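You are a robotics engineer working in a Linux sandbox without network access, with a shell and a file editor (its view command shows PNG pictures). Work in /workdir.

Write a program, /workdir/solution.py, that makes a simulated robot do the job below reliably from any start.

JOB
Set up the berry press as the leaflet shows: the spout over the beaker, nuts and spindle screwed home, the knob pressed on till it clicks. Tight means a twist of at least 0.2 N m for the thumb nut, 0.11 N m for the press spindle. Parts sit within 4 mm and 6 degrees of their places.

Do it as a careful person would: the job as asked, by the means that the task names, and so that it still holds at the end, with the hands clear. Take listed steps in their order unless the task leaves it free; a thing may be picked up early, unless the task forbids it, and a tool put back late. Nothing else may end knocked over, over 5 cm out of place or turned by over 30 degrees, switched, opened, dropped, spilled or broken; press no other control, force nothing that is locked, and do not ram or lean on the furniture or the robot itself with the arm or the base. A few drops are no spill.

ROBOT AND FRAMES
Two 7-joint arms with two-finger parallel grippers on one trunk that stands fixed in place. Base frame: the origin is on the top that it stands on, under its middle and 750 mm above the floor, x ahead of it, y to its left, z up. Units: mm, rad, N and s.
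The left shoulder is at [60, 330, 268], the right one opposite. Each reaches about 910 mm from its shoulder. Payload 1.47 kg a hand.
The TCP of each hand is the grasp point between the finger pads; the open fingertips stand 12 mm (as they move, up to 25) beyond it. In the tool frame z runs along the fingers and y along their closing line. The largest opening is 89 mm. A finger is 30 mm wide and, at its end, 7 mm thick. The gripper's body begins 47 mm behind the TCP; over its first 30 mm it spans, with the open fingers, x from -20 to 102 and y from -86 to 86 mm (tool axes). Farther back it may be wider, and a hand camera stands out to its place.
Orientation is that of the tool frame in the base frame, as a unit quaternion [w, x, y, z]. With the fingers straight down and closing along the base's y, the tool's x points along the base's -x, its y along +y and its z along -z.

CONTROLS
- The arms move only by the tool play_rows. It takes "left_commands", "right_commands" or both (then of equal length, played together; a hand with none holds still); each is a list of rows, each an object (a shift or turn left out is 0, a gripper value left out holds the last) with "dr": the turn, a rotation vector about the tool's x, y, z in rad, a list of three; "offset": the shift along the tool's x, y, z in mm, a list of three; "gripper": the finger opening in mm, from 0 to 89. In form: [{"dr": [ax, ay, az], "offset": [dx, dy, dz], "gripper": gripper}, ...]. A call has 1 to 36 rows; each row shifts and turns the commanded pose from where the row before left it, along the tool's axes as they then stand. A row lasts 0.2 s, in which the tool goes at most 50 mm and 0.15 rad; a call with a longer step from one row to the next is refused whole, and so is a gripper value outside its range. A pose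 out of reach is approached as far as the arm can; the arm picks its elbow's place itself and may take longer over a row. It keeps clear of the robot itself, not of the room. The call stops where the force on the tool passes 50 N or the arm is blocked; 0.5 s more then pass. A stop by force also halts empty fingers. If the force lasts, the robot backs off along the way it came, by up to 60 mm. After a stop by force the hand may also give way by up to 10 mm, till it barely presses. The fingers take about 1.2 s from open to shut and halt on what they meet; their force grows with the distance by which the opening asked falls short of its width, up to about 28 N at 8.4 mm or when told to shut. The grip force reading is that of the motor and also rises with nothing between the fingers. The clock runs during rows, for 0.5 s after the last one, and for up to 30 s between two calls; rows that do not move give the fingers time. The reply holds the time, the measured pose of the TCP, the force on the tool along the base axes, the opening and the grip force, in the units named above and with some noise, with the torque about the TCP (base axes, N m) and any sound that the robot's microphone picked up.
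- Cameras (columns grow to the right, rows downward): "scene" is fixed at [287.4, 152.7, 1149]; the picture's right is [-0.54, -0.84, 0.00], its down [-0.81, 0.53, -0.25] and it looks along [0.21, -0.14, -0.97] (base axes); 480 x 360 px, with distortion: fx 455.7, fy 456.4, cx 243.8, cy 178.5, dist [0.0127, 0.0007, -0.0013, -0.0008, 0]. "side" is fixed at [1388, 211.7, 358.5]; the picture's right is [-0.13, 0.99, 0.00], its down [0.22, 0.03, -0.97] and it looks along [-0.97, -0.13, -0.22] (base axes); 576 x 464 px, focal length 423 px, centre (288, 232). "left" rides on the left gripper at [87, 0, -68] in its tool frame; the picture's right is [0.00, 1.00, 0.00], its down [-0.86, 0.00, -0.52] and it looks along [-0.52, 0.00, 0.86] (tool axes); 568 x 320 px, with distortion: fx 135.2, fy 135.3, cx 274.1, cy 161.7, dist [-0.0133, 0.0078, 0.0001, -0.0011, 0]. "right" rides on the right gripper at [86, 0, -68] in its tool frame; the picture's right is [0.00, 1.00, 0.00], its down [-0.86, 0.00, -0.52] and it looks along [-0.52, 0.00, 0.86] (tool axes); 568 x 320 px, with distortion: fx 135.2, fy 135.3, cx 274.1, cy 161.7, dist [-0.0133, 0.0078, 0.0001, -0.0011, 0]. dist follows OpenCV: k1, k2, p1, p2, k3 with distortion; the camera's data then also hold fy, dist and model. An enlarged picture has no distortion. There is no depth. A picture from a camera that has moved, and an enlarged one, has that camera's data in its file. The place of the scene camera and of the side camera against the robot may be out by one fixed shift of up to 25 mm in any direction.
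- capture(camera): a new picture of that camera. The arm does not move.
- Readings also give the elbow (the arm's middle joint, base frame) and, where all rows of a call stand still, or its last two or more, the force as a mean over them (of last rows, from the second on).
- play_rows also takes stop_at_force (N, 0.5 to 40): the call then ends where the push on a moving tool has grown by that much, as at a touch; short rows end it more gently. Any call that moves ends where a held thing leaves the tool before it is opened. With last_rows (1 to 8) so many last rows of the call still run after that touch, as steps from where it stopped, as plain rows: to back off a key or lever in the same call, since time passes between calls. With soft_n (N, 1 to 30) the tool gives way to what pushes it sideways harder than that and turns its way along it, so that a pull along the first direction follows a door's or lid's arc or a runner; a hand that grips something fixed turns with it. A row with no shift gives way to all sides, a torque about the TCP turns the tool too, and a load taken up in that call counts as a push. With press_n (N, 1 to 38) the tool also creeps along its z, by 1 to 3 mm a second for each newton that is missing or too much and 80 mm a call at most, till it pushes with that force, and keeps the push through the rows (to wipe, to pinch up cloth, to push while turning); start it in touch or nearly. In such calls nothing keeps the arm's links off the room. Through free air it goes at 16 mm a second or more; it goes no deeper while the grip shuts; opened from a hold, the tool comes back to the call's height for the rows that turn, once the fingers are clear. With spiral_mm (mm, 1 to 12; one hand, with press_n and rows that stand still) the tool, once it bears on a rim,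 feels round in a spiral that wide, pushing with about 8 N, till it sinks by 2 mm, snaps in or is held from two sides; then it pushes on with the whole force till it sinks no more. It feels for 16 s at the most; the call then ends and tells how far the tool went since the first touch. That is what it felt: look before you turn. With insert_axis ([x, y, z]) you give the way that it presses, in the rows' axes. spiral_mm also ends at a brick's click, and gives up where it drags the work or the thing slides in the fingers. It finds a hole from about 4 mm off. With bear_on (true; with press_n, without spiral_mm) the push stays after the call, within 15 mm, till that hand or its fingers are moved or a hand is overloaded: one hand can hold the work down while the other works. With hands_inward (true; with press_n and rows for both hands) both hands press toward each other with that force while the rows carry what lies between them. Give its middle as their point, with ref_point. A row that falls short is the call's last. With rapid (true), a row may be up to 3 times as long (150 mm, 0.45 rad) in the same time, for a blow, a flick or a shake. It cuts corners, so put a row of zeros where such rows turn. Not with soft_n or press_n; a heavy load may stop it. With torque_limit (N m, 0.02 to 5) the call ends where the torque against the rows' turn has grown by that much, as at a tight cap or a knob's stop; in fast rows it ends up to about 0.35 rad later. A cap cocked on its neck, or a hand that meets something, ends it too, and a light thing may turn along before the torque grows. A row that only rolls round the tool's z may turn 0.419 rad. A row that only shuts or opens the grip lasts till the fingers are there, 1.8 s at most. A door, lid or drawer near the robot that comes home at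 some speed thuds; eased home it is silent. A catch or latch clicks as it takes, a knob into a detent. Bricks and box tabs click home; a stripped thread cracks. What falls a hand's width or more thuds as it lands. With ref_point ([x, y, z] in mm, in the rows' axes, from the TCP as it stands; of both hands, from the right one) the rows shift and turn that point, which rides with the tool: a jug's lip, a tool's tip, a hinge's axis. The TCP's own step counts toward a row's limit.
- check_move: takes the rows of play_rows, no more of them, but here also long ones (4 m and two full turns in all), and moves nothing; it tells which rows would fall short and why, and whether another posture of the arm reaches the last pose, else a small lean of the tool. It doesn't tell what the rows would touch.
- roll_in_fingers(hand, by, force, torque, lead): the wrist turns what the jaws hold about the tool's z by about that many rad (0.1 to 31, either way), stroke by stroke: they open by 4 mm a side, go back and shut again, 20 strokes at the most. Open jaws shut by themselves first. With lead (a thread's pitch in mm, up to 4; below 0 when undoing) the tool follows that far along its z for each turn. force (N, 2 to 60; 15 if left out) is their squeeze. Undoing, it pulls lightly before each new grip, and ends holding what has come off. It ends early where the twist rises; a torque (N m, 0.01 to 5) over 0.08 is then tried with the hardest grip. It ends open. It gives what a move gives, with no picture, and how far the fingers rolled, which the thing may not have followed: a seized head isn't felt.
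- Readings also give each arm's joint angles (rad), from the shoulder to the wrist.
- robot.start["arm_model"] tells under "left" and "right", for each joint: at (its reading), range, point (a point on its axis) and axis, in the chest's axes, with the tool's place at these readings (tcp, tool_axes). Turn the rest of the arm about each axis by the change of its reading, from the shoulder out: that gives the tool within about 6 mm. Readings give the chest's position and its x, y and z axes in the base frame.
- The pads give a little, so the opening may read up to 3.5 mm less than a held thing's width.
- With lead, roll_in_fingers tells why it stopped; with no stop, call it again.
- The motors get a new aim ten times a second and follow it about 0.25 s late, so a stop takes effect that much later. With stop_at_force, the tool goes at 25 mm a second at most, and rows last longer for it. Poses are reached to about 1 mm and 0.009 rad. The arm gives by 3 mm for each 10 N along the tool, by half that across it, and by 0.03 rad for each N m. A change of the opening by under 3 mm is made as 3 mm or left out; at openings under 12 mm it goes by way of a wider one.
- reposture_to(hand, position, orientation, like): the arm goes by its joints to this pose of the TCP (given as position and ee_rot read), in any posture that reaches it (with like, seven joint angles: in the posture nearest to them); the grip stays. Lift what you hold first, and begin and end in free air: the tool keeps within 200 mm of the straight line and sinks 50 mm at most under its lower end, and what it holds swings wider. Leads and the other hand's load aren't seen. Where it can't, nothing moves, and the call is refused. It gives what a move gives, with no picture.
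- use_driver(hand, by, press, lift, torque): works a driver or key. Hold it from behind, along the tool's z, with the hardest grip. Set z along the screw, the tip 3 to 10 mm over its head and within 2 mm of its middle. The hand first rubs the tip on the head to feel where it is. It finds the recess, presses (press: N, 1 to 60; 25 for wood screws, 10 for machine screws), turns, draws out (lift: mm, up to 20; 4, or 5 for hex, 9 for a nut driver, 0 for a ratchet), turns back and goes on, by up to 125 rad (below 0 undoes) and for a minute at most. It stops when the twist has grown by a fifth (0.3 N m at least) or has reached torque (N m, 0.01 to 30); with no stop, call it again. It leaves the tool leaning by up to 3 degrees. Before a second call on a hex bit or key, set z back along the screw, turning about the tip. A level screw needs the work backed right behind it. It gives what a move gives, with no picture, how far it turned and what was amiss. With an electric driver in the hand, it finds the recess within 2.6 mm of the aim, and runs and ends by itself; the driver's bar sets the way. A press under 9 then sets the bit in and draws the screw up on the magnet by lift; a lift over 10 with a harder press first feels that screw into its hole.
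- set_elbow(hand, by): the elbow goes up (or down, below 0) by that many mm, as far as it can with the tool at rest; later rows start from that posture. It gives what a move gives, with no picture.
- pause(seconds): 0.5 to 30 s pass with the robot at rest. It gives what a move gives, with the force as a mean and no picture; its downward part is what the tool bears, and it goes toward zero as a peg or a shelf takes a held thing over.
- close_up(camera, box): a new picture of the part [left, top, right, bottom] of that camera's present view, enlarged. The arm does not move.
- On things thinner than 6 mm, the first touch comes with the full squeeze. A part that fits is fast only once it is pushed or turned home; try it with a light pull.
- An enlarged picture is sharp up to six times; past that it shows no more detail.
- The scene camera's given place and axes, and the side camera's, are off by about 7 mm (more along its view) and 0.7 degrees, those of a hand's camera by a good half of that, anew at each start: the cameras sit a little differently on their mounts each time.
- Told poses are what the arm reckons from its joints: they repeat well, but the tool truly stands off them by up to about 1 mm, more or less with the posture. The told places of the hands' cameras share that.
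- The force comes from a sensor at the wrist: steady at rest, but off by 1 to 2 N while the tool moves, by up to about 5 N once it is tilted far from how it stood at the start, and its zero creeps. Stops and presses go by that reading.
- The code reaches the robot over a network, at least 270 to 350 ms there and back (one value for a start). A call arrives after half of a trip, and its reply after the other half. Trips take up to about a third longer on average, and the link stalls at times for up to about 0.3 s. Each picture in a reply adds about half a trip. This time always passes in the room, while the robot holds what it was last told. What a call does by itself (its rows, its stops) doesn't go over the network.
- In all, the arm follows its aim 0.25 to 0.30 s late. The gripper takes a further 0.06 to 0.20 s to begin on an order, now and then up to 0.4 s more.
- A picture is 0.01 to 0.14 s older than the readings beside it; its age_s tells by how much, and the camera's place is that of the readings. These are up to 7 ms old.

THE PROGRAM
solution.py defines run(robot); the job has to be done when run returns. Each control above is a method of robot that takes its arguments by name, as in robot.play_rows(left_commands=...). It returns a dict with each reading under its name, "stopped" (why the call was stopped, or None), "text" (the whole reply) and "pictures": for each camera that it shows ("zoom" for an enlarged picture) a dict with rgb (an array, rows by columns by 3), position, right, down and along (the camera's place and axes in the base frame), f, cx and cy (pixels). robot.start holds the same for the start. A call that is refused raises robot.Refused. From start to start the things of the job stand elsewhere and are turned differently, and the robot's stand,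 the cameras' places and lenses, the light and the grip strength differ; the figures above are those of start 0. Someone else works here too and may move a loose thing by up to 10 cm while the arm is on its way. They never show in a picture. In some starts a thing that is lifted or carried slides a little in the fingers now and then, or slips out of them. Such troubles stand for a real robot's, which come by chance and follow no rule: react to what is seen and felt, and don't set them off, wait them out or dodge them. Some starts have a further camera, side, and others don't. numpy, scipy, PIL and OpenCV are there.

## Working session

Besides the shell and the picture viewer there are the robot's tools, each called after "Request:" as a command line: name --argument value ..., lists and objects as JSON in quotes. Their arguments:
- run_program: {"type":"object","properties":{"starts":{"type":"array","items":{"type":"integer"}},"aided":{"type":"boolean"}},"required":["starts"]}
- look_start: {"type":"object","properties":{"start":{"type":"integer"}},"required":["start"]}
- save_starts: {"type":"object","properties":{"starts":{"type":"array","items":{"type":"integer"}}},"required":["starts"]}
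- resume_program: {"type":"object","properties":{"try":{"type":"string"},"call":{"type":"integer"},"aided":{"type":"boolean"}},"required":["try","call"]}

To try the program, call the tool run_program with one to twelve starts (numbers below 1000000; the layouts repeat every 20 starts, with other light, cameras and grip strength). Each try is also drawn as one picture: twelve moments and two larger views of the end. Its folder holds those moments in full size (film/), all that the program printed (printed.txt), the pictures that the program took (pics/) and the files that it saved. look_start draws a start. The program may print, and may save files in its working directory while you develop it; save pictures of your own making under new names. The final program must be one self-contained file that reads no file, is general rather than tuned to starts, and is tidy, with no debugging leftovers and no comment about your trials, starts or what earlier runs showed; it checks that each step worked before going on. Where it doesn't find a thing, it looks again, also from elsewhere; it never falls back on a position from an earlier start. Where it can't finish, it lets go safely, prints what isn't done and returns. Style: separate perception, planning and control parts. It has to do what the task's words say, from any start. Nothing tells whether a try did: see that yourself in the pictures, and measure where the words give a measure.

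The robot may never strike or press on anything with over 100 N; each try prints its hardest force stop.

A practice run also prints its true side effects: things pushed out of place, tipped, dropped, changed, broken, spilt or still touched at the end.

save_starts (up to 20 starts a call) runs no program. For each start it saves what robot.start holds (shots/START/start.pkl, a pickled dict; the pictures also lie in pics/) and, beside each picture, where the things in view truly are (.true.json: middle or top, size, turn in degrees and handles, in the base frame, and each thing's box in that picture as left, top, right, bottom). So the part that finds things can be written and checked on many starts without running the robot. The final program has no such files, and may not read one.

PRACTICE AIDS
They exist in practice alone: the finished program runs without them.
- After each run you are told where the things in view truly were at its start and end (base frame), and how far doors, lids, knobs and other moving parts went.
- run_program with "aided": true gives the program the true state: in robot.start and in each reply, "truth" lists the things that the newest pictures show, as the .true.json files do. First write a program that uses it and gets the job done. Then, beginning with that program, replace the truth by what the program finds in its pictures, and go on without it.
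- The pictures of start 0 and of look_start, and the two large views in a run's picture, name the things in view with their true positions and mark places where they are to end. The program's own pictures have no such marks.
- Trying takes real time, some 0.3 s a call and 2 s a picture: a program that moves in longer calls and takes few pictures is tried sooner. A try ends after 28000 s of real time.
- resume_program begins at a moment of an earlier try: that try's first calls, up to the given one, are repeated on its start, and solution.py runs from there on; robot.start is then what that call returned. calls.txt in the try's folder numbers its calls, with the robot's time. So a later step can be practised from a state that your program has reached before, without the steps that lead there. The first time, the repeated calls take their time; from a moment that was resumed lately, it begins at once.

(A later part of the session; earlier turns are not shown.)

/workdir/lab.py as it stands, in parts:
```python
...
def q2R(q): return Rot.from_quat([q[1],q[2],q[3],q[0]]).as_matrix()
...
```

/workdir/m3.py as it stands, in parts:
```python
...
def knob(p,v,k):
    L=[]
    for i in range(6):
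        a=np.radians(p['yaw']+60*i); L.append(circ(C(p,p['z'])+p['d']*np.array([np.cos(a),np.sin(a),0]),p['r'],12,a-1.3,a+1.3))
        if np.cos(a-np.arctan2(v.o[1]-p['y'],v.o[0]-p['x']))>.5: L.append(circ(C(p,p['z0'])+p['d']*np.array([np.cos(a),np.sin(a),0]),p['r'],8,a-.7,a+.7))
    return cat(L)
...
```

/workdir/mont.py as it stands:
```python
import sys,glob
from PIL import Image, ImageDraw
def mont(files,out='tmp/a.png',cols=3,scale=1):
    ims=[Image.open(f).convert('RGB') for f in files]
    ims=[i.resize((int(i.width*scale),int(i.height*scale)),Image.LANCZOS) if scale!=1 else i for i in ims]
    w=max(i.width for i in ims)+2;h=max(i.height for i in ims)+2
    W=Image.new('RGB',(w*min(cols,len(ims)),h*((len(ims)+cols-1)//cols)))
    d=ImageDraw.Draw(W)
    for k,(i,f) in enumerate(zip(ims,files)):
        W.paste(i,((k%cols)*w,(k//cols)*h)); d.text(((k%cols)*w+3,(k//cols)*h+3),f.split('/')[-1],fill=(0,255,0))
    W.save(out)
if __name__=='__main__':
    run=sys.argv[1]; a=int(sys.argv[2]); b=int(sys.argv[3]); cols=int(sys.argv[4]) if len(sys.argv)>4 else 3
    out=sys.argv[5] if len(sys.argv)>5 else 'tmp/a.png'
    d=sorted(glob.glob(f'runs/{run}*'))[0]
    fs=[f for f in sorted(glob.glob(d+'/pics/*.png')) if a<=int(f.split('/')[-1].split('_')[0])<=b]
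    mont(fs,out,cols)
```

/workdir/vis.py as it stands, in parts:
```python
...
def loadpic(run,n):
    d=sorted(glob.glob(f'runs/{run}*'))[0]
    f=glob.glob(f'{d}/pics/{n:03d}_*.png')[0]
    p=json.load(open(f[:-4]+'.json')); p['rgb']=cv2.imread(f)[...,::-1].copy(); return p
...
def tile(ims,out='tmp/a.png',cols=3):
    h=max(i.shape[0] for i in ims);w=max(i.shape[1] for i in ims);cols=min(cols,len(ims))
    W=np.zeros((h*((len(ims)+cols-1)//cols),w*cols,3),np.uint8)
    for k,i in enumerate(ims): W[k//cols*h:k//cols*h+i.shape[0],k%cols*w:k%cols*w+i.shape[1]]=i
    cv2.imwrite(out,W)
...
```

```bash
cd /workdir; sed -e 's/left_//g; s/ | left joints allow.*//; s/ real [0-9.]*//; s/ q \[[^]]*\]//; s/ee_rot[^|]*| //' runs/005_start0/printed.txt | grep -v '^ik' | cut -c1-220 | awk 'NR<=36 || NR>=53' | head -110; ls runs/005_start0/pics/*.png | sed 's/.*\///' | tr '\n' ' '
```

```text
reposture None [449.8, -519.6, 380.0] [-0.415, -0.136, -0.033, 1.754, -0.003, 1.525, -0.099] 3.8 3.7791402339935303
reposture None [450.1, 299.4, 380.5] [0.096, -0.281, -0.014, 1.894, -0.007, 1.527, -0.269] 7.9 4.0203330516815186
reposture None [382.1, 84.6, 279.9] [0.644, -0.243, 0.005, 2.145, 0.003, 1.241, -0.14] 9.7 2.1267762184143066
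reposture None [382.7, 56.3, 280.0] [0.63, -0.183, 0.068, 2.087, 0.012, 1.239, 1.477] 13.9 2.7580113410949707
reposture None [410.1, 84.4, 279.7] [0.6, -0.169, 0.009, 2.075, 0.003, 1.234, -1.747] 19.8 4.8179075717926025
reposture None [396.4, 70.8, 260.0] [0.585, -0.168, 0.068, 2.129, 0.01, 1.182, -0.14] 24.0 2.7013099193573
left at [396.5  71.  260. ] err [0.2 0.3 0. ] rot [ 1.85 -0.76 -2.34] F [-0.5, 0.0, 0.5] t 25.0
left at [396.1  70.1 259.7] err [-0.2 -0.6 -0.3] rot [-7.39  3.06  7.67] F [-0.1, 0.0, 0.5] t 26.0
left at [396.6  70.7 259.9] err [ 0.3  0.  -0.1] rot [ 2.61  1.08 -3.11] F [-0.3, -0.1, -0.1] t 27.1
left at [396.6  70.7 259.9] err [ 0.3  0.  -0.1] rot [ 2.61  1.08 -2.34] F [-0.2, -0.1, 0.0] t 28.1
left at [395.5  71.3 261. ] err [-1.   0.6  1. ] rot [ 1.85 -0.76 -2.34] F [0.0, 0.1, 0.0] t 29.1
left at [397.   70.5 259.7] err [ 0.3 -0.2 -0.3] rot [-3.06 -7.39  7.67] F [-0.1, -0.3, 0.6] t 30.1
left at [397.   70.5 259.5] err [ 0.1 -0.2 -0.5] rot [ 0.76  1.85 -2.34] F [-0.1, -0.1, 0.4] t 31.2
left at [397.   70.7 260.6] err [-0.1  0.   0.6] rot [ 1.85 -0.76 -2.34] F [-0.5, -0.2, 0.2] t 32.2
left at [396.9  70.8 259.5] err [-0.4  0.1 -0.5] rot [ 0.76  1.85 -2.34] F [-0.3, 0.0, 0.2] t 33.2
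left at [397.9  70.1 260.5] err [ 0.6 -0.6  0.5] rot [-5.86  6.76  7.67] F [0.1, 0.0, 0.4] t 34.3
left at [397.3  71.4 260.2] err [0.  0.7 0.2] rot [ 1.85 -0.77 -0.49] F [0.2, -0.3, 0.4] t 35.3
left at [396.8  70.5 259.1] err [ 0.  -0.2 -0.9] rot [ 0.77  1.85 -0.49] F [-0.3, 0.0, 0.5] t 36.3
left at [396.3  70.8 260.4] err [0.  0.1 0.4] rot [-3.06 -7.39 -0.49] F [-0.7, 0.2, 0.4] t 37.4
left at [396.3  70.9 260.6] err [0.  0.2 0.6] rot [ 0.76  1.85 -2.34] F [-0.3, 0.0, 0.5] t 38.4
left at [396.3  71.4 259.3] err [ 0.   0.7 -0.7] rot [ 0.76  1.85 -2.34] F [-0.4, -0.1, 0.5] t 39.4
[395.4, 70.1, 259.6] [0.0, 0.924, -0.384, -0.001]
[395.5, 70.2, 259.6] [0.0, 0.924, -0.384, -0.001]
[395.5, 70.2, 259.6] [0.0, 0.924, -0.384, -0.001]
[395.5, 70.2, 259.6] [0.0, 0.924, -0.384, -0.001]
[395.5, 70.2, 259.6] [0.0, 0.924, -0.384, -0.001]
[395.5, 70.2, 259.6] [0.0, 0.924, -0.384, -0.001]
[395.5, 70.2, 259.6] [0.0, 0.924, -0.384, -0.001]
left at [396.4  71.1 239.7] err [ 0.1  0.4 -0.3] rot [ 0.76  1.85 -2.34] F [-0.4, 0.0, 0.7] t 48.4
  pause [396.3, 71.2, 239.9] [0.0, 0.924, -0.384, -0.001]
left at [395.6  69.8 280.1] err [-0.7 -0.9  0.1] rot [ 1.85 -0.77  7.67] F [-0.4, -0.2, 0.7] t 51.5
  pause [395.6, 69.8, 279.7] [0.0, 0.925, -0.379, 0.0]
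left at [396.9  70.4 239.8] err [ 0.6 -0.3 -0.2] rot [-2.3  -5.54 -0.49] F [-0.1, -0.7, 0.3] t 54.4
  pause [396.9, 70.5, 239.9] [0.0, 0.924, -0.383, 0.003]
left at [396.3  70.7 280. ] err [0. 0. 0.] rot [ 0.    0.   -2.34] F [-0.3, -0.4, 0.3] t 57.5
  pause [396.4, 70.7, 280.1] [0.0, 0.924, -0.384, -0.001]
left at [ 366.7 -247.9  114.9] err [0.7  0.1  1.71] rot [0.   0.   7.67] F [-0.3, -0.4, 0.4] t 105.0
left at [ 366.5 -247.5  111.5] err [ 0.5   0.5  -1.69] rot [ 0.77  1.85 -0.49] F [-0.3, -0.4, 0.4] t 106.0
left at [ 365.5 -248.5   54.3] err [-0.5  -0.5   1.11] rot [ 0.    0.   -0.49] F [0.1, -0.2, 0.3] t 107.6
  time_s: 107.6 | position: [365.5, -248.5, 54.3] | ft_force: [0.1, -0.2, 0.3] | ft_torque: [0.03, 0.02, 0.0] | gripper_width: 69.9 | finger_force: 0.0
grip 36 -> 44.7 22.0
  time_s: 109.5 | position: [365.1, -248.6, 54.1] | ft_force: [0.2, 0.0, 0.4] | mean force: [0.15, -0.06, 0.36] | ft_torque: [0.0, 0.04, 0.0] | gripper_width: 44.7 | finger_force: 22.0
left at [ 366.2 -247.    92.5] err [ 0.2   1.   -0.69] rot [ 0.77  1.85 -0.49] F [-0.3, 0.0, -0.3] t 111.3
  time_s: 111.3 | position: [366.2, -247.0, 92.5] | ft_force: [-0.3, 0.0, -0.3] | ft_torque: [0.0, -0.04, 0.0] | gripper_width: 44.7 | finger_force: 22.6
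  time_s: 113.1 | position: [366.5, -247.5, 92.9] | ft_force: [-0.3, 0.1, -0.4] | mean force: [-0.38, 0.16, -0.36] | ft_torque: [-0.01, -0.05, 0.0] | gripper_width: 44.7 | finger_force: 22.3
left at [ 366.  -246.8  299.5] err [ 0.   1.2 -0.5] rot [ 1.85 -0.77 -0.49] F [-0.2, -0.6, -0.5] t 114.9
reposture None [463.5, 3.7, 300.1] [0.705, 0.136, -0.028, 1.67, 0.003, 1.335, -0.11] 117.0 3.2016732692718506
left at [463.3   4.   77.5] err [-0.18  0.48  0.31] rot [-0.76 -1.85 -2.34] F [-0.4, -0.2, 0.2] t 118.9
left at [463.8   3.5  76.9] err [ 0.32 -0.02 -0.29] rot [ 0.    0.   -2.34] F [-0.4, -0.2, 0.1] t 119.9
left at [463.3   2.8  76.6] err [-0.18 -0.72 -0.59] rot [0.   0.   7.67] F [-0.7, -0.6, 0.0] t 120.9
   TRUE {'name': 'juice beaker', 'centre': [463.0, 2.0, 55.0], 'yaw': -32.0, 'tilt': 0, 'foot_top_z': [35.0, 75.0]}
STOPPED stopped in row 9 (left hand): the force on the tool changed by as much as was asked; the commanded pose now lies on the row's line, as far along as the tool got
left at [463.8   3.4  65.8] err [ 0.32 -0.12  8.61] rot [ 0.    0.   -0.49] F [-0.4, -0.1, 1.0] t 124.4
  time_s: 124.4 | position: [463.8, 3.4, 65.8] | ft_force: [-0.4, -0.1, 1.0] | ft_torque: [0.03, -0.05, 0.0] | gripper_width: 44.7 | finger_force: 21.9
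   TRUE {'name': 'juice beaker', 'centre': [464.0, 3.0, 44.0], 'yaw': -32.0, 'tilt': 0, 'foot_top_z': [24.0, 64.0]}
grip 62 -> 62.1 0.0
  time_s: 126.5 | position: [463.8, 3.3, 65.7] | ft_force: [-0.4, -0.1, 0.7] | mean force: [-0.37, -0.23, 0.73] | ft_torque: [0.02, -0.06, 0.0] | gripper_width: 62.1 | finger_force: 0.0
left at [463.3   3.9 299.3] err [-0.18  0.38 -0.7 ] rot [ 0.77  1.85 -3.11] F [-0.1, -0.4, -0.1] t 128.5
   TRUE {'name': 'juice beaker', 'centre': [464.0, 3.0, 44.0], 'yaw': -32.0, 'tilt': 0, 'foot_top_z': [24.0, 64.0]}
reposture None [297.6, -106.7, 300.2] [0.951, 0.058, 0.126, 1.766, -0.012, 1.314, -1.278] 131.3 2.2860794067382812
left at [ 297.1 -105.2  105.4] err [-0.93  0.83 -0.21] rot [2.93 3.38 0.49] F [-0.3, -0.3, 0.8] t 133.1
left at [ 298.9 -105.7  105.2] err [ 0.87  0.33 -0.41] rot [2.93 3.38 0.49] F [0.1, -0.3, 0.1] t 134.1
left at [ 297.8 -106.8   45.5] err [-0.23 -0.77 -0.11] rot [-8.92  0.63  0.49] F [-0.3, -0.2, 0.4] t 135.7
  time_s: 135.7 | position: [297.8, -106.8, 45.5] | ft_force: [-0.3, -0.2, 0.4] | ft_torque: [0.03, -0.05, 0.0] | gripper_width: 24.0 | finger_force: 0.1
grip 0 -> 4.8 27.0
  time_s: 137.4 | position: [297.7, -106.7, 45.6] | ft_force: [-0.1, -0.1, 0.4] | mean force: [-0.18, -0.23, 0.55] | ft_torque: [0.03, -0.03, -0.01] | gripper_width: 4.8 | finger_force: 27.0
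left at [ 297.  -105.9   86.3] err [-1.03  0.13  0.69] rot [-0.32 -4.46  0.49] F [-0.4, 0.0, -0.9] t 139.2
  time_s: 139.2 | position: [297.0, -105.9, 86.3] | ft_force: [-0.4, 0.0, -0.9] | ft_torque: [-0.05, -0.11, 0.0] | gripper_width: 4.8 | finger_force: 26.9
  time_s: 141.0 | position: [297.1, -106.0, 86.1] | ft_force: [-0.2, -0.2, -0.8] | mean force: [-0.29, -0.04, -0.83] | ft_torque: [-0.02, -0.09, 0.0] | gripper_width: 4.8 | finger_force: 27.0
left at [ 298.4 -106.2  300.4] err [ 0.37 -0.17  0.4 ] rot [ 2.61 -1.08  0.49] F [-0.1, 0.3, -0.8] t 143.1
reposture None [353.4, 113.1, 299.5] [0.579, -0.386, 0.047, 2.215, 0.019, 1.316, 1.4] 147.1 7.923050403594971
left at [354.5 113.9 117.5] err [ 0.63  0.77 -0.11] rot [1.85 0.77 3.11] F [-0.3, -0.3, -0.9] t 148.9
left at [354. 113. 118.] err [ 0.13 -0.13  0.39] rot [-1.85 -0.77  3.11] F [0.0, -0.4, -0.9] t 149.9
left at [354.1 113.  118. ] err [ 0.23 -0.13  0.39] rot [-1.85 -0.77  3.11] F [-0.1, -0.2, -0.9] t 151.0
   TRUE {'name': 'juice pan', 'centre': [407.0, 60.0, 96.0], 'yaw': 46.0, 'tilt': 0, 'foot_top_z': [83.0, 109.0]}
STOPPED stopped in row 9 (left hand): the force on the tool changed by as much as was asked; the commanded pose now lies on the row's line, as far along as the tool got
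left at [354.1 112.1 105.8] err [ 0.23 -1.03  8.19] rot [ 1.53 -3.7  -5.82] F [-0.7, 0.1, 0.7] t 154.4
  time_s: 154.4 | position: [354.1, 112.1, 105.8] | ft_force: [-0.7, 0.1, 0.7] | ft_torque: [0.09, -0.08, 0.02] | gripper_width: 4.8 | finger_force: 26.1
   TRUE {'name': 'juice pan', 'centre': [407.0, 59.0, 84.0], 'yaw': 46.0, 'tilt': 0, 'foot_top_z': [72.0, 96.0]}
grip 20 -> 20.1 0.0
  time_s: 156.3 | position: [354.1, 112.1, 105.7] | ft_force: [-0.3, -0.1, 0.5] | mean force: [-0.38, -0.18, 0.46] | ft_torque: [0.02, -0.05, 0.0] | gripper_width: 20.1 | finger_force: 0.0
left at [353.7 114.  300.6] err [-0.17  0.87  0.6 ] rot [ 1.53 -3.7   3.11] F [-0.4, -0.4, 0.3] t 158.1
   TRUE {'name': 'juice pan', 'centre': [407.0, 59.0, 84.0], 'yaw': 46.0, 'tilt': 0, 'foot_top_z': [72.0, 96.0]}
reposture None [449.5, -101.3, 299.6] [0.796, 0.374, 0.052, 1.349, -0.019, 1.422, -1.504] 162.8 4.485588788986206
left at [ 450.2 -101.4  140.8] err [ 0.97 -0.17  1.13] rot [ 0.77 -1.85 -5.82] F [0.0, 0.1, 0.4] t 164.4
left at [ 448.9 -101.2  139.3] err [-0.33  0.03 -0.37] rot [-5.99  4.01  3.11] F [-0.3, -0.3, 0.3] t 165.5
left at [ 449.4 -101.2   79.4] err [ 0.17  0.03 -0.27] rot [ 0.77 -1.85  3.11] F [-0.4, -0.4, 0.5] t 167.1
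  time_s: 167.1 | position: [449.4, -101.2, 79.4] | ft_force: [-0.4, -0.4, 0.5] | ft_torque: [0.07, -0.06, 0.0] | gripper_width: 24.0 | finger_force: 0.1
grip 0 -> 5.1 26.5
  time_s: 168.7 | position: [449.2, -101.3, 79.1] | ft_force: [-0.7, -0.6, 0.4] | mean force: [-0.5, -0.33, 0.68] | ft_torque: [0.0, -0.04, -0.01] | gripper_width: 5.1 | finger_force: 26.5
STOPPED stopped in row 3 (left hand): the held thing left the tool; the commanded pose is now the measured one
left at [ 449.2 -101.1  120.5] err [-0.03  0.13  0.83] rot [ 1.53 -3.7  -5.82] F [-0.4, -0.5, 0.6] t 170.7
  time_s: 170.7 | position: [449.2, -101.1, 120.5] | ft_force: [-0.4, -0.5, 0.6] | ft_torque: [0.07, -0.07, 0.0] | gripper_width: 0.0 | finger_force: 21.3
  time_s: 172.6 | position: [449.2, -101.1, 120.3] | ft_force: [-0.3, -0.4, 0.5] | mean force: [-0.37, -0.43, 0.56] | ft_torque: [0.06, -0.05, 0.0] | gripper_width: 0.0 | finger_force: 23.0
left at [ 449.  -100.6  299.6] err [-0.23  0.63 -0.4 ] rot [ 0.77 -1.85  4.95] F [0.1, -0.5, -0.3] t 174.2
reposture None [366.6, 100.6, 299.7] [0.641, -0.323, 0.003, 2.161, -0.002, 1.306, -1.712] 176.9 3.294372081756592
left at [366.7  98.8 154.7] err [ 0.17 -1.67  0.03] rot [-5.23  2.16  0.49] F [-0.5, -0.4, 0.6] t 178.6
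left at [366.3 100.4 154.6] err [-0.23 -0.07 -0.07] rot [ 3.38 -2.93  0.49] F [-0.6, 0.1, 0.6] t 179.6
left at [366.4 100.3 154.6] err [-0.13 -0.17 -0.07] rot [-5.23  2.16  0.49] F [-1.0, -0.1, 0.5] t 180.6
   TRUE {'name': 'currant basket', 'centre': [474.0, -125.0, 42.0], 'yaw': -124.0, 'tilt': 0, 'foot_top_z': [12.0, 72.0]}
left at [366.5 100.7 134.6] err [-0.03  0.23 -0.07] rot [ 4.46 -0.32  0.49] F [-0.2, -0.3, 0.3] t 184.3
  time_s: 184.3 | position: [366.5, 100.7, 134.6] | ft_force: [-0.2, -0.3, 0.3] | ft_torque: [0.05, -0.03, 0.0] | gripper_width: 0.0 | finger_force: 22.6
   TRUE {'name': 'currant basket', 'centre': [474.0, -125.0, 42.0], 'yaw': -124.0, 'tilt': 0, 'foot_top_z': [12.0, 72.0]}
grip 20 -> 20.1 0.1
  time_s: 186.2 | position: [366.6, 100.6, 134.8] | ft_force: [-0.1, -0.2, 0.4] | mean force: [-0.28, -0.27, 0.38] | ft_torque: [0.04, -0.02, 0.0] | gripper_width: 20.1 | finger_force: 0.1
left at [366.4 101.1 299.6] err [-0.13  0.63 -0.4 ] rot [ 1.53 -3.69  0.49] F [-0.5, -0.4, 0.4] t 187.8
   TRUE {'name': 'currant basket', 'centre': [474.0, -125.0, 42.0], 'yaw': -124.0, 'tilt': 0, 'foot_top_z': [12.0, 72.0]}
reposture None [686.5, 176.9, 299.9] [0.246, 0.707, -0.012, 0.826, 0.005, 1.611, -0.546] 190.8 2.943922758102417
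left at [686.2 176.3 117.8] err [ 0.2  -0.7   0.84] rot [-0.77 -1.85  3.97] F [-0.6, -0.4, 0.2] t 193.4
left at [685.8 177.5 116.5] err [-0.2   0.5  -0.46] rot [-0.77 -1.85 -4.95] F [-0.2, -0.3, -0.2] t 194.6
000_left.png 000_right.png 000_scene.png 000_side.png 005_zoom.png 006_zoom.png 007_zoom.png 010_zoom.png 011_zoom.png 012_zoom.png 015_zoom.png 016_zoom.png 017_zoom.png 059_zoom.png 061_zoom.png 064_zoom.png 069_zoom.png 071_zoom.png 074_zoom.png 079_zoom.png 081_zoom.png 084_zoom.png 092_zoom.png 102_zoom.png 103_zoom.png 105_zoom.png 109_zoom.png 116_zoom.png 126_zoom.png 127_zoom.png 129_zoom.png 132_zoom.png 139_zoom.png 148_zoom.png 149_zoom.png 152_zoom.png 155_zoom.png 162_zoom.png 171_zoom.png 172_zoom.png 174_zoom.png 178_zoom.png 
```

```bash
cd /workdir; python3 -c "
from mont import mont
mont([f'runs/005_start0/pics/{n:03d}_zoom.png' for n in (92,102,116,126,139,162,103,127,132)],'tmp/a.png',3)"; sed -e 's/left_//g; s/ | left joints allow.*//; s/ real [0-9.]*//; s/ee_rot[^|]*| //' runs/005_start0/printed.txt | tail -22 | head -10 | cut -c1-200; sed -n 105,125p runs/005_start0/calls.txt
```

```text
left at [685.8 177.5 116.5] err [-0.2   0.5  -0.46] rot [-0.77 -1.85 -4.95] q [0.239, 0.703, 0.0, 1.363, 0.002, 1.075, -0.553] F [-0.2, -0.3, -0.2] t 194.6
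left at [686.2 176.5  57. ] err [ 0.2  -0.5   0.04] rot [-1.85  0.77  1.36] q [0.239, 0.785, 0.002, 1.4, 0.0, 0.958, -0.543] F [-0.4, -0.7, 0.5] t 196.2
  time_s: 196.2 | position: [686.2, 176.5, 57.0] | ft_force: [-0.4, -0.7, 0.5] | ft_torque: [0.11, -0.06, 0.01] | gripper_width: 50.1 | finger_force: 0.0
grip 0 -> 0.0 21.7
  time_s: 197.8 | position: [685.9, 176.5, 57.5] | ft_force: [-0.2, -0.3, 0.2] | mean force: [-0.22, -0.39, 0.22] | ft_torque: [0.04, -0.03, 0.0] | gripper_width: 0.0 | finger_force: 21.7
left at [685.5 177.   96.4] err [-0.5   0.   -0.56] rot [-1.85  0.77  1.36] q [0.237, 0.728, 0.003, 1.379, -0.002, 1.035, -0.543] F [-0.1, -0.2, 0.4] t 199.7
  time_s: 199.7 | position: [685.5, 177.0, 96.4] | ft_force: [-0.1, -0.2, 0.4] | ft_torque: [0.03, -0.02, -0.01] | gripper_width: 0.0 | finger_force: 21.8
  time_s: 201.5 | position: [685.6, 176.9, 96.5] | ft_force: [-0.2, -0.5, 0.2] | mean force: [-0.25, -0.5, 0.25] | ft_torque: [0.09, -0.03, 0.0] | gripper_width: 0.0 | finger_force: 21.3
left at [686.8 176.7 300.3] err [ 0.8 -0.3  0.3] rot [ 2.61  1.08 -6.8 ] q [0.234, 0.71, 0.014, 0.82, -0.01, 1.614, -0.548] F [-0.7, -0.1, 0.1] t 203.3
ik [ 0.66 -0.18 -0.    2.03  0.    1.29 -0.13] 5.872084408680957e-06 1.9857378908135798e-08
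105 154.4 s play_rows
106 154.7 s close_up
107 156.3 s play_rows
108 158.1 s play_rows
109 158.4 s close_up
110 162.8 s reposture_to
111 164.4 s play_rows
112 165.5 s play_rows
113 167.1 s play_rows
114 168.7 s play_rows
115 169.0 s close_up
116 170.7 s play_rows
117 172.6 s pause
118 174.2 s play_rows
119 176.9 s reposture_to
120 178.6 s play_rows
121 179.6 s play_rows
122 180.6 s play_rows
123 180.9 s close_up
124 181.3 s close_up
125 184.3 s play_rows
```

View /workdir/tmp/a.png

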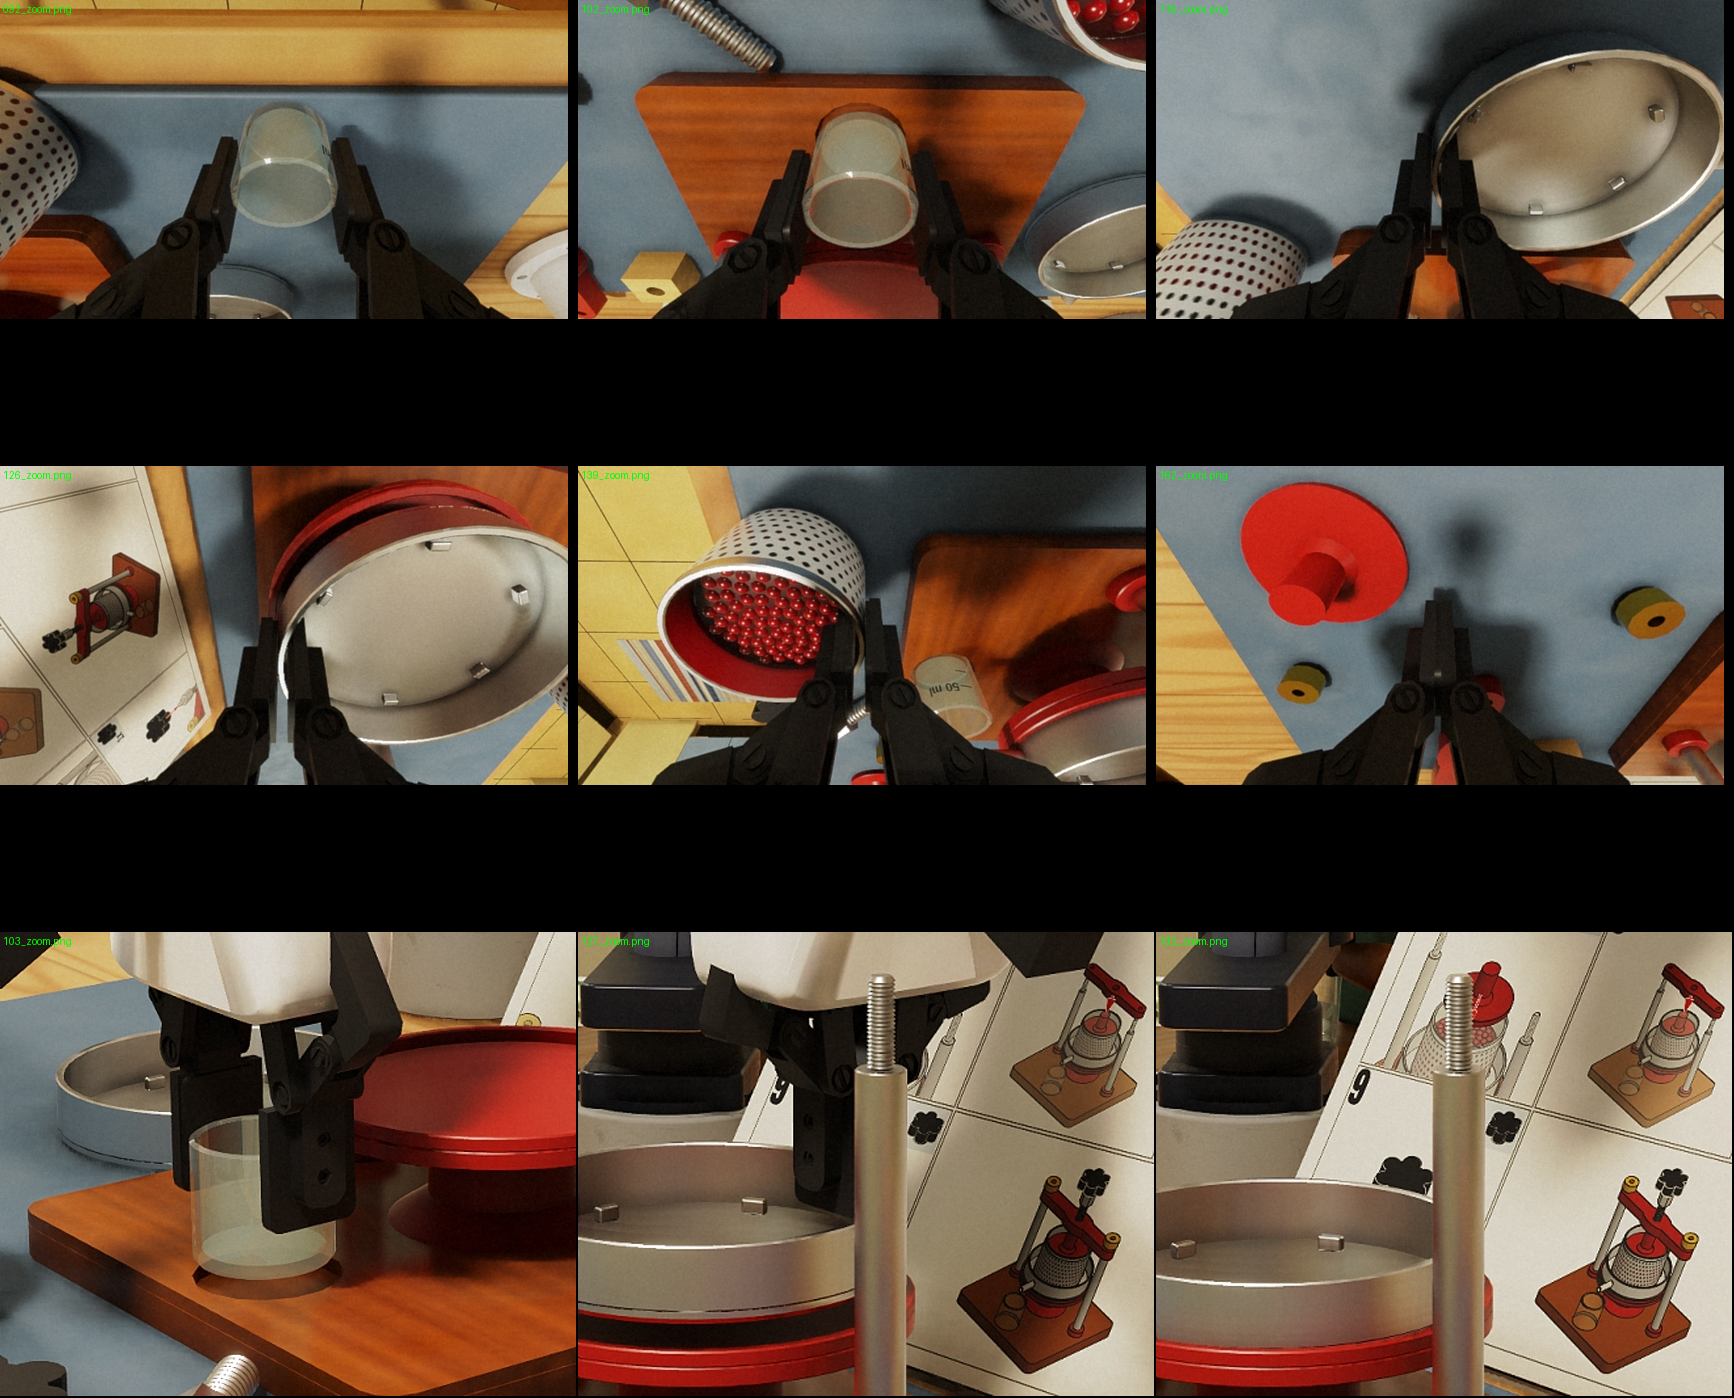

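```bash
cd /workdir; python3 -c "
from lab import *
import pickle
for i in range(0,20,3):
  s=pickle.load(open(f'shots/{i}/start.pkl','rb'))
  for h in ('left','right'):
    R=q2R(s[h+'_ee_rot']);p=s['pictures'][h];R2=np.array(s['arm_model'][h]['tool_axes']).T
    np.set_printoptions(precision=4)
    print(i,h,(R.T@(p['position']-s[h+'_position'])).round(1),R2.T@p['right'],R2.T@p['along'],p['f'],p['cx'],p['cy'],(np.array(s['arm_model'][h]['tcp'])+s['chest position']-s[h+'_position']).round(1))
"
mkdir -p src; cat > src/00_head.py <<'E'
"""Sets up the berry press as its leaflet shows.

Order of work: beaker, juice pan, basket, pressing plate, cross beam, two thumb nuts,
spindle, star knob.  The file has five parts: geometry, perception, planning, control
and the job itself.  Units are mm, rad, N and s, in the robot's base frame.
"""
from dataclasses import dataclass, field

import cv2
import numpy as np
from scipy.spatial.transform import Rotation
E
cat > src/10_geometry.py <<'E'
# ======================================================================================
# Geometry
# ======================================================================================

X, Y, Z = np.eye(3)


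def vec(x, y, z):
    return np.array([x, y, z], float)


def unit(v):
    return v / np.linalg.norm(v)


def turn(rotation_vector):
    """The rotation matrix of a rotation vector."""
    return cv2.Rodrigues(np.asarray(rotation_vector, float))[0]


def turn_of(matrix):
    """The rotation vector of a rotation matrix."""
    return Rotation.from_matrix(matrix).as_rotvec()


def heading(angle):
    return vec(np.cos(angle), np.sin(angle), 0)


def bearing(v):
    return float(np.arctan2(v[1], v[0]))


def wrap(angle, period=2 * np.pi):
    return (angle + period / 2) % period - period / 2


def flat_distance(a, b):
    return float(np.hypot(a[0] - b[0], a[1] - b[1]))


class Pose:
    """A rigid placement: a position p and a rotation matrix R."""

    def __init__(self, p=(0, 0, 0), R=None):
        self.p = np.array(p, float)
        self.R = np.eye(3) if R is None else np.array(R, float)

    @staticmethod
    def upright(p, yaw=0.0):
        return Pose(p, turn(Z * yaw))

    def __matmul__(self, other):
        if isinstance(other, Pose):
            return Pose(self.R @ other.p + self.p, self.R @ other.R)
        return np.asarray(other, float) @ self.R.T + self.p

    def inverse(self):
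        return Pose(-self.R.T @ self.p, self.R.T)

    def shifted(self, by):
        return Pose(self.p + by, self.R)

    def at_height(self, z):
        return Pose(vec(self.p[0], self.p[1], z), self.R)

    def nudged(self, twist):
        """Shifted along and turned about its own axes."""
        return self @ Pose(twist[:3], turn(twist[3:]))

    def toward(self, other, share):
        spin = turn(turn_of(self.R.T @ other.R) * share)
        return Pose(self.p + share * (other.p - self.p), self.R @ spin)

    def gap(self, other):
        """The distance and the angle to another pose."""
        return np.linalg.norm(other.p - self.p), np.linalg.norm(turn_of(self.R.T @ other.R))

    @property
    def yaw(self):
        return bearing(self.R[:, 0])

    @property
    def tilt(self):
        return float(np.arccos(np.clip(self.R[2, 2], -1, 1)))
E
cat > src/20_fit.py <<'E'
# ======================================================================================
# Perception: pictures, and the fitting of known outlines to their edges
# ======================================================================================


class View:
    """An enlarged (hence undistorted) picture with its camera.

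    mount corrects the told camera pose.  hidden, if given, tells which points are covered
    by the fingers.
    """

    def __init__(self, picture, mount=None, hidden=None):
        u, _, vt = np.linalg.svd(np.array([picture[k] for k in ("right", "down", "along")], float).T)
        self.told = Pose(picture["position"], u @ vt)
        self.camera = self.told @ (mount or Pose())
        self.f = float(picture["f"])
        self.centre = np.array([picture["cx"], picture["cy"]], float)
        self.rgb = np.asarray(picture["rgb"])[..., :3].astype(np.float32)
        self.size = np.array(self.rgb.shape[1::-1])
        self.hidden = hidden
        self.tone = cv2.GaussianBlur(16 * np.sqrt(self.rgb + 4), (0, 0), 0.8)
        self.grain = max(float(np.median(edge_tensor(self.tone)[2])) ** 0.5, 0.3)
        self._fields = {}

    def project(self, points):
        local = (points - self.camera.p) @ self.camera.R
        return local[..., :2] / np.maximum(local[..., 2:], 1.0) * self.f + self.centre

    def scale(self, point):
        """Pixels per millimetre at a point."""
        return self.f / max((point - self.camera.p) @ self.camera.R[:, 2], 1.0)

    def inside(self, pixels, border=3):
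        return ((pixels > border) & (pixels < self.size - 1 - border)).all(-1)

    def shows(self, points):
        seen = self.inside(self.project(points))
        return seen if self.hidden is None else seen & ~self.hidden(points)

    def normals(self, points, tangents):
        along = self.project(points + 0.05 * tangents) - self.project(points)
        along /= np.linalg.norm(along, axis=-1, keepdims=True) + 1e-12
        return np.stack([along[..., 1], -along[..., 0]], -1)

    def field(self, blur):
        blur = round(blur * 2) / 2
        if blur not in self._fields:
            self._fields[blur] = edge_field(cv2.GaussianBlur(self.tone, (0, 0), blur) if blur else self.tone)
        return self._fields[blur]

    def colours(self, points):
        return sample(self.rgb, self.project(points[self.shows(points)])[None])[0]


def sample(image, pixels):
    """Bilinear samples of an image at a two-dimensional array of pixels."""
    if pixels.size == 0:
        return np.zeros(pixels.shape[:2] + image.shape[2:], np.float32)
    pixels = np.clip(pixels, -10, 10000).astype(np.float32)
    return cv2.remap(image, pixels[..., 0], pixels[..., 1], cv2.INTER_LINEAR, borderMode=cv2.BORDER_REPLICATE)


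def edge_tensor(image):
    gx = cv2.Sobel(image, cv2.CV_32F, 1, 0, scale=1 / 8)
    gy = cv2.Sobel(image, cv2.CV_32F, 0, 1, scale=1 / 8)
    return (gx * gx - gy * gy).sum(2), 2 * (gx * gy).sum(2), (gx * gx + gy * gy).sum(2)


def edge_field(image, valid=None):
    """Edges as doubled-angle vectors, whose length levels off at 1 on clear edges."""
    c, s, energy = edge_tensor(image)
    floor = 9 * float(np.median(energy if valid is None else energy[valid])) + 0.2
    return np.dstack([c, s]) / (energy + floor)[..., None]


def doubled(normals):
    return np.stack([normals[..., 0] ** 2 - normals[..., 1] ** 2, 2 * normals[..., 0] * normals[..., 1]], -1)


def placed_outline(outline, pose, view):
    """The points and tangents of an outline that a view shows, in the part's own frame."""
    points, tangents = outline(pose.inverse() @ view.camera.p)
    seen = view.shows(pose @ points)
    return points[seen], tangents[seen]


def search(view, outline, pose, axes, spans, step, turns=((0, 0, 0),)):
    """The best match among a grid of shifts along the given axes and a list of turns."""
    ticks = [np.arange(-round(span / step), round(span / step) + 1) * step for span in spans]
    shifts = np.stack(np.meshgrid(*ticks), -1).reshape(-1, len(spans)) @ np.array(axes, float)
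    edges = view.field(min(max(0.55 * step * view.scale(pose.p) - 0.5, 0), 5))
    best_score, best = -1.0, pose
    for spin in turns:
        turned = pose @ Pose(R=turn(spin))
        points, tangents = outline(turned.inverse() @ view.camera.p)
        points, tangents = turned @ points, tangents @ turned.R.T
        if view.hidden is not None:
            seen = ~view.hidden(points)
            points, tangents = points[seen], tangents[seen]
        if len(points) < 10:
            continue
        thin = max(len(points) // 150, 1)
        points, tangents = points[::thin], tangents[::thin]
        pixels = view.project(points + shifts[:, None])
        agreement = (sample(edges, pixels) * doubled(view.normals(points, tangents))).sum(-1)
        scores = (agreement * view.inside(pixels)).mean(1)
        if scores.max() > best_score:
            best_score, best = float(scores.max()), turned.shifted(shifts[scores.argmax()])
    return best


@dataclass
class Matches:
    """Outline points, each with the edge pixel found for it along its normal."""
    view: View
    points: np.ndarray
    pixels: np.ndarray
    normals: np.ndarray
    weights: np.ndarray

    def misses(self, pose):
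        return ((self.view.project(pose @ self.points) - self.pixels) * self.normals).sum(1)


def match(view, outline, pose, window):
    points, tangents = placed_outline(outline, pose, view)
    pixels = view.project(pose @ points)
    normals = view.normals(pose @ points, tangents @ pose.R.T)
    if len(points) == 0:
        return Matches(view, points, pixels, normals, np.zeros(0))
    offsets = np.arange(-window - 1, window + 1.1, 0.5)
    across = pixels[:, None] + offsets[:, None] * normals[:, None]
    along = np.stack([-normals[:, 1], normals[:, 0]], -1)[:, None]
    profile = sum(sample(view.tone, across + k * along) for k in (-3, -1.5, 0, 1.5, 3)) / 5
    slope = np.linalg.norm(profile[:, 2:] - profile[:, :-2], axis=2)
    before, here, after = slope[:, :-2], slope[:, 1:-1], slope[:, 2:]
    offsets = offsets[2:-2]
    merit = ((here > before) & (here >= after)) * np.sqrt(here) * np.exp(-(offsets / window) ** 2)
    pick = np.arange(len(points)), merit.argmax(1)
    a, b, c = before[pick], here[pick], after[pick]
    found = merit.max(1) > 0
    offset = np.where(found, offsets[pick[1]] + 0.25 * (a - c) / np.minimum(a - 2 * b + c, -1e-6), 0)
    weights = found * b ** 2 / (b ** 2 + (2.5 * view.grain) ** 2)
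    return Matches(view, points, pixels + offset[:, None] * normals, normals, weights)


def solve(matches, pose, prior, freedom, tolerance, mount=None, mount_freedom=np.zeros(6)):
    """Robust least squares for a part's pose and, if wanted, for the camera's mount.

    freedom holds the expected size of the three shifts and three turns from prior, in the
    part's own axes; 0 holds one fixed.
    """
    spread = np.r_[freedom, mount_freedom]
    for _ in range(6):
        rows, misses, weights = [], [], []
        for m in matches:
            if mount is not None:
                m.view.camera = m.view.told @ mount
            camera = m.view.camera
            local = camera.inverse() @ (pose @ m.points)
            depth = np.maximum(local[:, 2:], 1.0)
            pull = m.view.f / depth * np.c_[m.normals, -(m.normals * local[:, :2] / depth).sum(1)]
            on_part = pull @ camera.R.T @ pose.R
            rows.append(np.c_[on_part, np.cross(m.points, on_part), -pull, -np.cross(local, pull)])
            misses.append(m.misses(pose))
            weights.append(m.weights)
        J, r = np.vstack(rows) * spread, np.concatenate(misses)
        w = np.concatenate(weights) / (1 + (r / tolerance) ** 2) ** 2
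        offs = [prior.inverse() @ pose, mount or Pose()]
        strayed = np.concatenate([np.r_[o.p, turn_of(o.R)] for o in offs])
        strayed = np.divide(strayed, spread, out=np.zeros(12), where=spread > 0)
        step = -np.linalg.solve(J.T @ (J * w[:, None]) + np.eye(12), J.T @ (w * r) + strayed) * spread
        pose = pose.nudged(step[:6])
        if mount is not None:
            mount = mount.nudged(step[6:])
    for m in matches:
        if mount is not None:
            m.view.camera = m.view.told @ mount
    return pose, mount


def support(views, outline, pose):
    """The share of an outline's visible points that lie on an edge of their own direction."""
    votes = []
    for view in views:
        points, tangents = placed_outline(outline, pose, view)
        if len(points):
            normals = view.normals(pose @ points, tangents @ pose.R.T)
            edges = sample(view.field(0.5), view.project(pose @ points)[None])[0]
            votes.append((edges * doubled(normals)).sum(1))
    votes = np.concatenate(votes) if votes else np.zeros(0)
    return float(votes.mean()) if len(votes) >= 25 else 0.0


def refine(views, outline, pose, freedom, windows=(6, 4, 3, 2, 2)):
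    """Settles an outline on the nearest edges; gives the pose and its support."""
    prior = pose
    for window in windows:
        matches = [match(view, outline, pose, window) for view in views]
        pose, _ = solve(matches, pose, prior, freedom, window / 3)
    return pose, support(views, outline, pose)
E
cat > src/15_shapes.py <<'E'
# ======================================================================================
# Geometry: the outlines of the parts, each in its own frame as seen from an eye
# ======================================================================================

MAT_TOP = 12.0
POST_OFFSET, POST_RADIUS, POST_SHOULDER, STUD_TOP = 88.0, 7.5, 161.6, 189.0
BOARD_TOP, DISH_FLOOR, DISH_RIM = 28.3, 72.0, 76.0
RECESS = vec(0, -94.6, 24.0)


def curves(*pieces):
    return np.vstack([p[0] for p in pieces]), np.vstack([p[1] for p in pieces])


def arc(centre, radius, count, middle=0.0, half=np.pi):
    angles = middle + half * ((np.arange(count) + 0.5) / count * 2 - 1)
    cos, sin = np.cos(angles), np.sin(angles)
    return centre + radius * np.c_[cos, sin, 0 * cos], np.c_[-sin, cos, 0 * cos]


def near_arc(eye, centre, radius, count):
    """The part of a cylinder's lower edge that the cylinder itself does not hide."""
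    half = np.arccos(min(radius / max(flat_distance(eye, centre), 1e-6), 1.0))
    return arc(centre, radius, int(count * half / 1.5), bearing(eye - centre), half)


def segment(a, b, count):
    shares = (np.arange(count)[:, None] + 0.5) / count
    return a + shares * (b - a), np.tile(unit(b - a), (count, 1))


def flanks(eye, a, b, radius, count):
    """The two silhouette lines of the cylinder from a to b."""
    axis = unit(b - a)
    out = eye - a - axis * ((eye - a) @ axis)
    lean = radius / max(np.linalg.norm(out), 1e-6)
    if lean >= 0.9:
        return np.zeros((0, 3)), np.zeros((0, 3))
    offsets = [radius * (lean * unit(out) + side * np.sqrt(1 - lean ** 2) * np.cross(axis, unit(out)))
               for side in (-1, 1)]
    return curves(*[segment(a + o, b + o, count) for o in offsets])


def not_behind(eye, outline, centre, radius):
    """An outline without what a level disc hides."""
    points, tangents = outline
    share = (centre[2] - eye[2]) / (points[:, 2] - eye[2] + 1e-9)
    crossing = eye + share[:, None] * (points - eye)
    keep = (share < 0) | (share > 1) | (np.linalg.norm(crossing - centre, axis=1) > radius)
    return points[keep], tangents[keep]


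def stud_outline(eye, x):
    foot = vec(x, 0, 0)
    shoulder = not_behind(eye, arc(foot + Z * POST_SHOULDER, POST_RADIUS, 16), foot + Z * (POST_SHOULDER + 5), 4.0)
    return curves(shoulder, arc(foot + Z * STUD_TOP, 3.0, 8),
                  flanks(eye, foot + Z * 100, foot + Z * 160, POST_RADIUS, 10),
                  flanks(eye, foot + Z * 168, foot + Z * 186, 4.0, 6))


def stand_outline(eye):
    """The bare stand: origin on the table under its spindle axis, posts along x, recess at -y."""
    z = BOARD_TOP
    board = curves(segment(vec(-100, -127, z), vec(100, -127, z), 24), segment(vec(-100, 77, z), vec(100, 77, z), 24),
                   segment(vec(-112, -115, z), vec(-112, 65, z), 20), segment(vec(112, -115, z), vec(112, 65, z), 20),
                   arc(vec(0, RECESS[1], z), 24.1, 24))
    return curves(not_behind(eye, board, Z * DISH_RIM, 70), arc(Z * DISH_RIM, 67, 60), arc(Z * DISH_RIM, 63.1, 60),
                  stud_outline(eye, -POST_OFFSET), stud_outline(eye, POST_OFFSET))
E
cat > build.py <<'E'
import glob,sys
def build(extra=(),out='solution.py'):
    src='\n\n'.join(open(f).read().strip('\n')+'\n' for f in sorted(glob.glob('/workdir/src/*.py'))+list(extra))
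    open('/workdir/'+out,'w').write(src)
if __name__=='__main__':
    build(out='sol.py')
    if len(sys.argv)>1: build([a for a in sys.argv[1:] if a!='final'])
E
cat > dv.py <<'E'
"""drawing helpers on top of sol.py"""
from sol import *
from vis import loadpic,tile
np.set_printoptions(precision=2, suppress=True, linewidth=200)
def overlay(view,items,sc=1):
    im=cv2.resize(view.rgb.astype(np.uint8)[...,::-1],None,fx=sc,fy=sc,interpolation=cv2.INTER_CUBIC)
    for outline,pose in items:
        for p in view.project(pose@placed_outline(outline,pose,view)[0]):
            cv2.circle(im,tuple(np.round(((p+.5)*sc-.5)*16).astype(int)),12,(0,255,0),-1,cv2.LINE_AA,4)
    return im
def ps(p): return f'{p.p} {np.degrees(turn_of(p.R))}'
E
python3 build.py; cat > t1.py <<'E'
from dv import *
import time
def calib(views,guess,close=()):
    ms=[]
    for v in views:
        p=search(v,stand_outline,guess,[X,Y],[20,20],1.5,[Z*a for a in np.radians([-2,0,2])])
        p=search(v,stand_outline,p,[X,Y,Z],[3,3,6],1.)
        p,s=refine([v],stand_outline,p,[5,5,5,.01,.01,.03]); print('  view',ps(p),s)
        ms.append(match(v,stand_outline,p,2))
    F=[20,20,0,0,0,.05];MF=[4,4,4,.007,.007,.007]
    pose,mount=guess,Pose()
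    for tol in (50,10,3,1): pose,mount=solve(ms,pose,guess,F,tol,mount,MF)
    for w in (3,2): pose,mount=solve([match(v,stand_outline,pose,w) for v in views],pose,guess,F,w/3,mount,MF)
    print('wide',ps(pose),mount.p,turn_of(mount.R)*1000,support(views,stand_outline,pose))
    views=views+close
    for v in views: v.camera=v.told@mount
    for w in (5,3,2,2): pose,mount=solve([match(v,stand_outline,pose,w) for v in views],pose,guess,F,w/3,mount,MF)
    print('all ',ps(pose),mount.p,turn_of(mount.R)*1000,support(views,stand_outline,pose))
    return pose,mount
g=Pose.upright([400,63,0],.8)
t=time.time()
calib([View(loadpic('004',n)) for n in (23,29,35,41)],g,[View(loadpic('004',n)) for n in (30,31,36,37,42,43)])
print(time.time()-t)
calib([View(loadpic('005',n)) for n in (5,10,15)],g,[View(loadpic('005',n)) for n in (6,7,11,12,16,17)])
E
python3 t1.py; python3 mont.py 005 59 84
```

```text
0 left [ 86.   -0.6 -68.6] [-0.0014  1.     -0.0023] [-0.517   0.0013  0.8561] 135.2 274.1 161.7 [0.2 0.  0.2]
0 right [ 86.8  -0.2 -68.8] [-0.0008  1.     -0.002 ] [-0.5167  0.0013  0.8561] 135.2 274.1 161.7 [0.  0.1 0. ]
3 left [ 86.7   0.  -68.6] [ 0.0003  1.     -0.0001] [-0.517   0.0003  0.856 ] 135.2 274.1 161.7 [ 0.1 -0.3  0.3]
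3 right [ 86.3   0.1 -68.6] [ 0.0002  1.     -0.0001] [-0.5169  0.0002  0.856 ] 135.2 274.1 161.7 [0.1 0.  0.1]
6 left [ 86.1   0.2 -68.6] [-0.0006  1.     -0.0005] [-0.5173  0.0001  0.8559] 135.2 274.1 161.7 [0.1 0.  0.1]
6 right [ 86.5  -0.6 -68.9] [-0.0007  1.     -0.0004] [-0.5172  0.      0.8558] 135.2 274.1 161.7 [ 0.2 -0.2  0.2]
9 left [ 86.6   0.8 -68.9] [ 0.0002  1.     -0.0006] [-0.5175  0.0006  0.8557] 135.2 274.1 161.7 [-0.   0.2  0. ]
9 right [ 88.   -0.1 -67.8] [-0.0002  1.     -0.0007] [-0.5173  0.0005  0.8559] 135.2 274.1 161.7 [-0.1  0.   0. ]
12 left [ 86.7   0.3 -68.5] [ 0.0017  1.     -0.0006] [-0.5172  0.0014  0.8559] 135.2 274.1 161.7 [ 0.  -0.1  0.1]
12 right [ 86.2  -0.1 -68.8] [ 0.0017  1.     -0.0008] [-0.5168  0.0017  0.8561] 135.2 274.1 161.7 [ 0.3 -0.1  0.1]
15 left [ 86.2   0.3 -68.6] [-0.0003  1.     -0.0005] [-0.5176  0.0003  0.8556] 135.2 274.1 161.7 [ 0.1 -0.2 -0.1]
15 right [ 86.2  -0.5 -68.8] [-0.      1.     -0.0003] [-0.5178  0.0003  0.8554] 135.2 274.1 161.7 [ 0.3  0.  -0.1]
18 left [ 86.3   0.8 -68.7] [0.0004 1.     0.0009] [-0.5181 -0.0006  0.8553] 135.2 274.1 161.7 [0.1 0.1 0. ]
18 right [ 86.2  -0.1 -69. ] [0.0003 1.     0.0011] [-0.5179 -0.0008  0.8556] 135.2 274.1 161.7 [ 0.  -0.1  0.2]
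  view [392.5   70.83  -0.49] [ 0.46  0.03 45.28] 0.6907763666560625
  view [396.26  68.95  -0.74] [ 0.14  0.06 45.2 ] 0.7845805518579284
  view [398.2   71.6   -1.27] [-0.13 -0.02 45.3 ] 0.74060414176582
  view [394.89  74.11  -0.39] [ 0.15 -0.16 45.29] 0.7748104639341866
wide [395.79  71.44   0.  ] [ 0.    0.   45.02] [-2.36  0.12 -1.17] [ 3.34 -1.39  4.96] 0.7391110586729717
all  [395.83  71.38   0.  ] [ 0.    0.   45.04] [-2.46  0.35 -1.42] [ 3.98 -1.05  4.66] 0.7333312251277336
1.8254361152648926
  view [394.52  72.31   3.42] [-0.34  0.12 44.7 ] 0.7394736961874293
  view [394.96  69.72   3.87] [ 0.08 -0.58 44.64] 0.8316664583203253
  view [397.27  72.27   4.29] [ 0.03  0.57 44.67] 0.8156002831840026
wide [396.18  70.92   0.  ] [ 0.    0.   44.74] [ 0.99 -5.74  1.33] [-6.41 -2.47 -2.47] 0.7893829037579152
all  [396.28  70.85   0.  ] [ 0.    0.   44.73] [ 0.74 -6.    1.02] [-7.08 -2.04 -2.1 ] 0.7922529930881892
```

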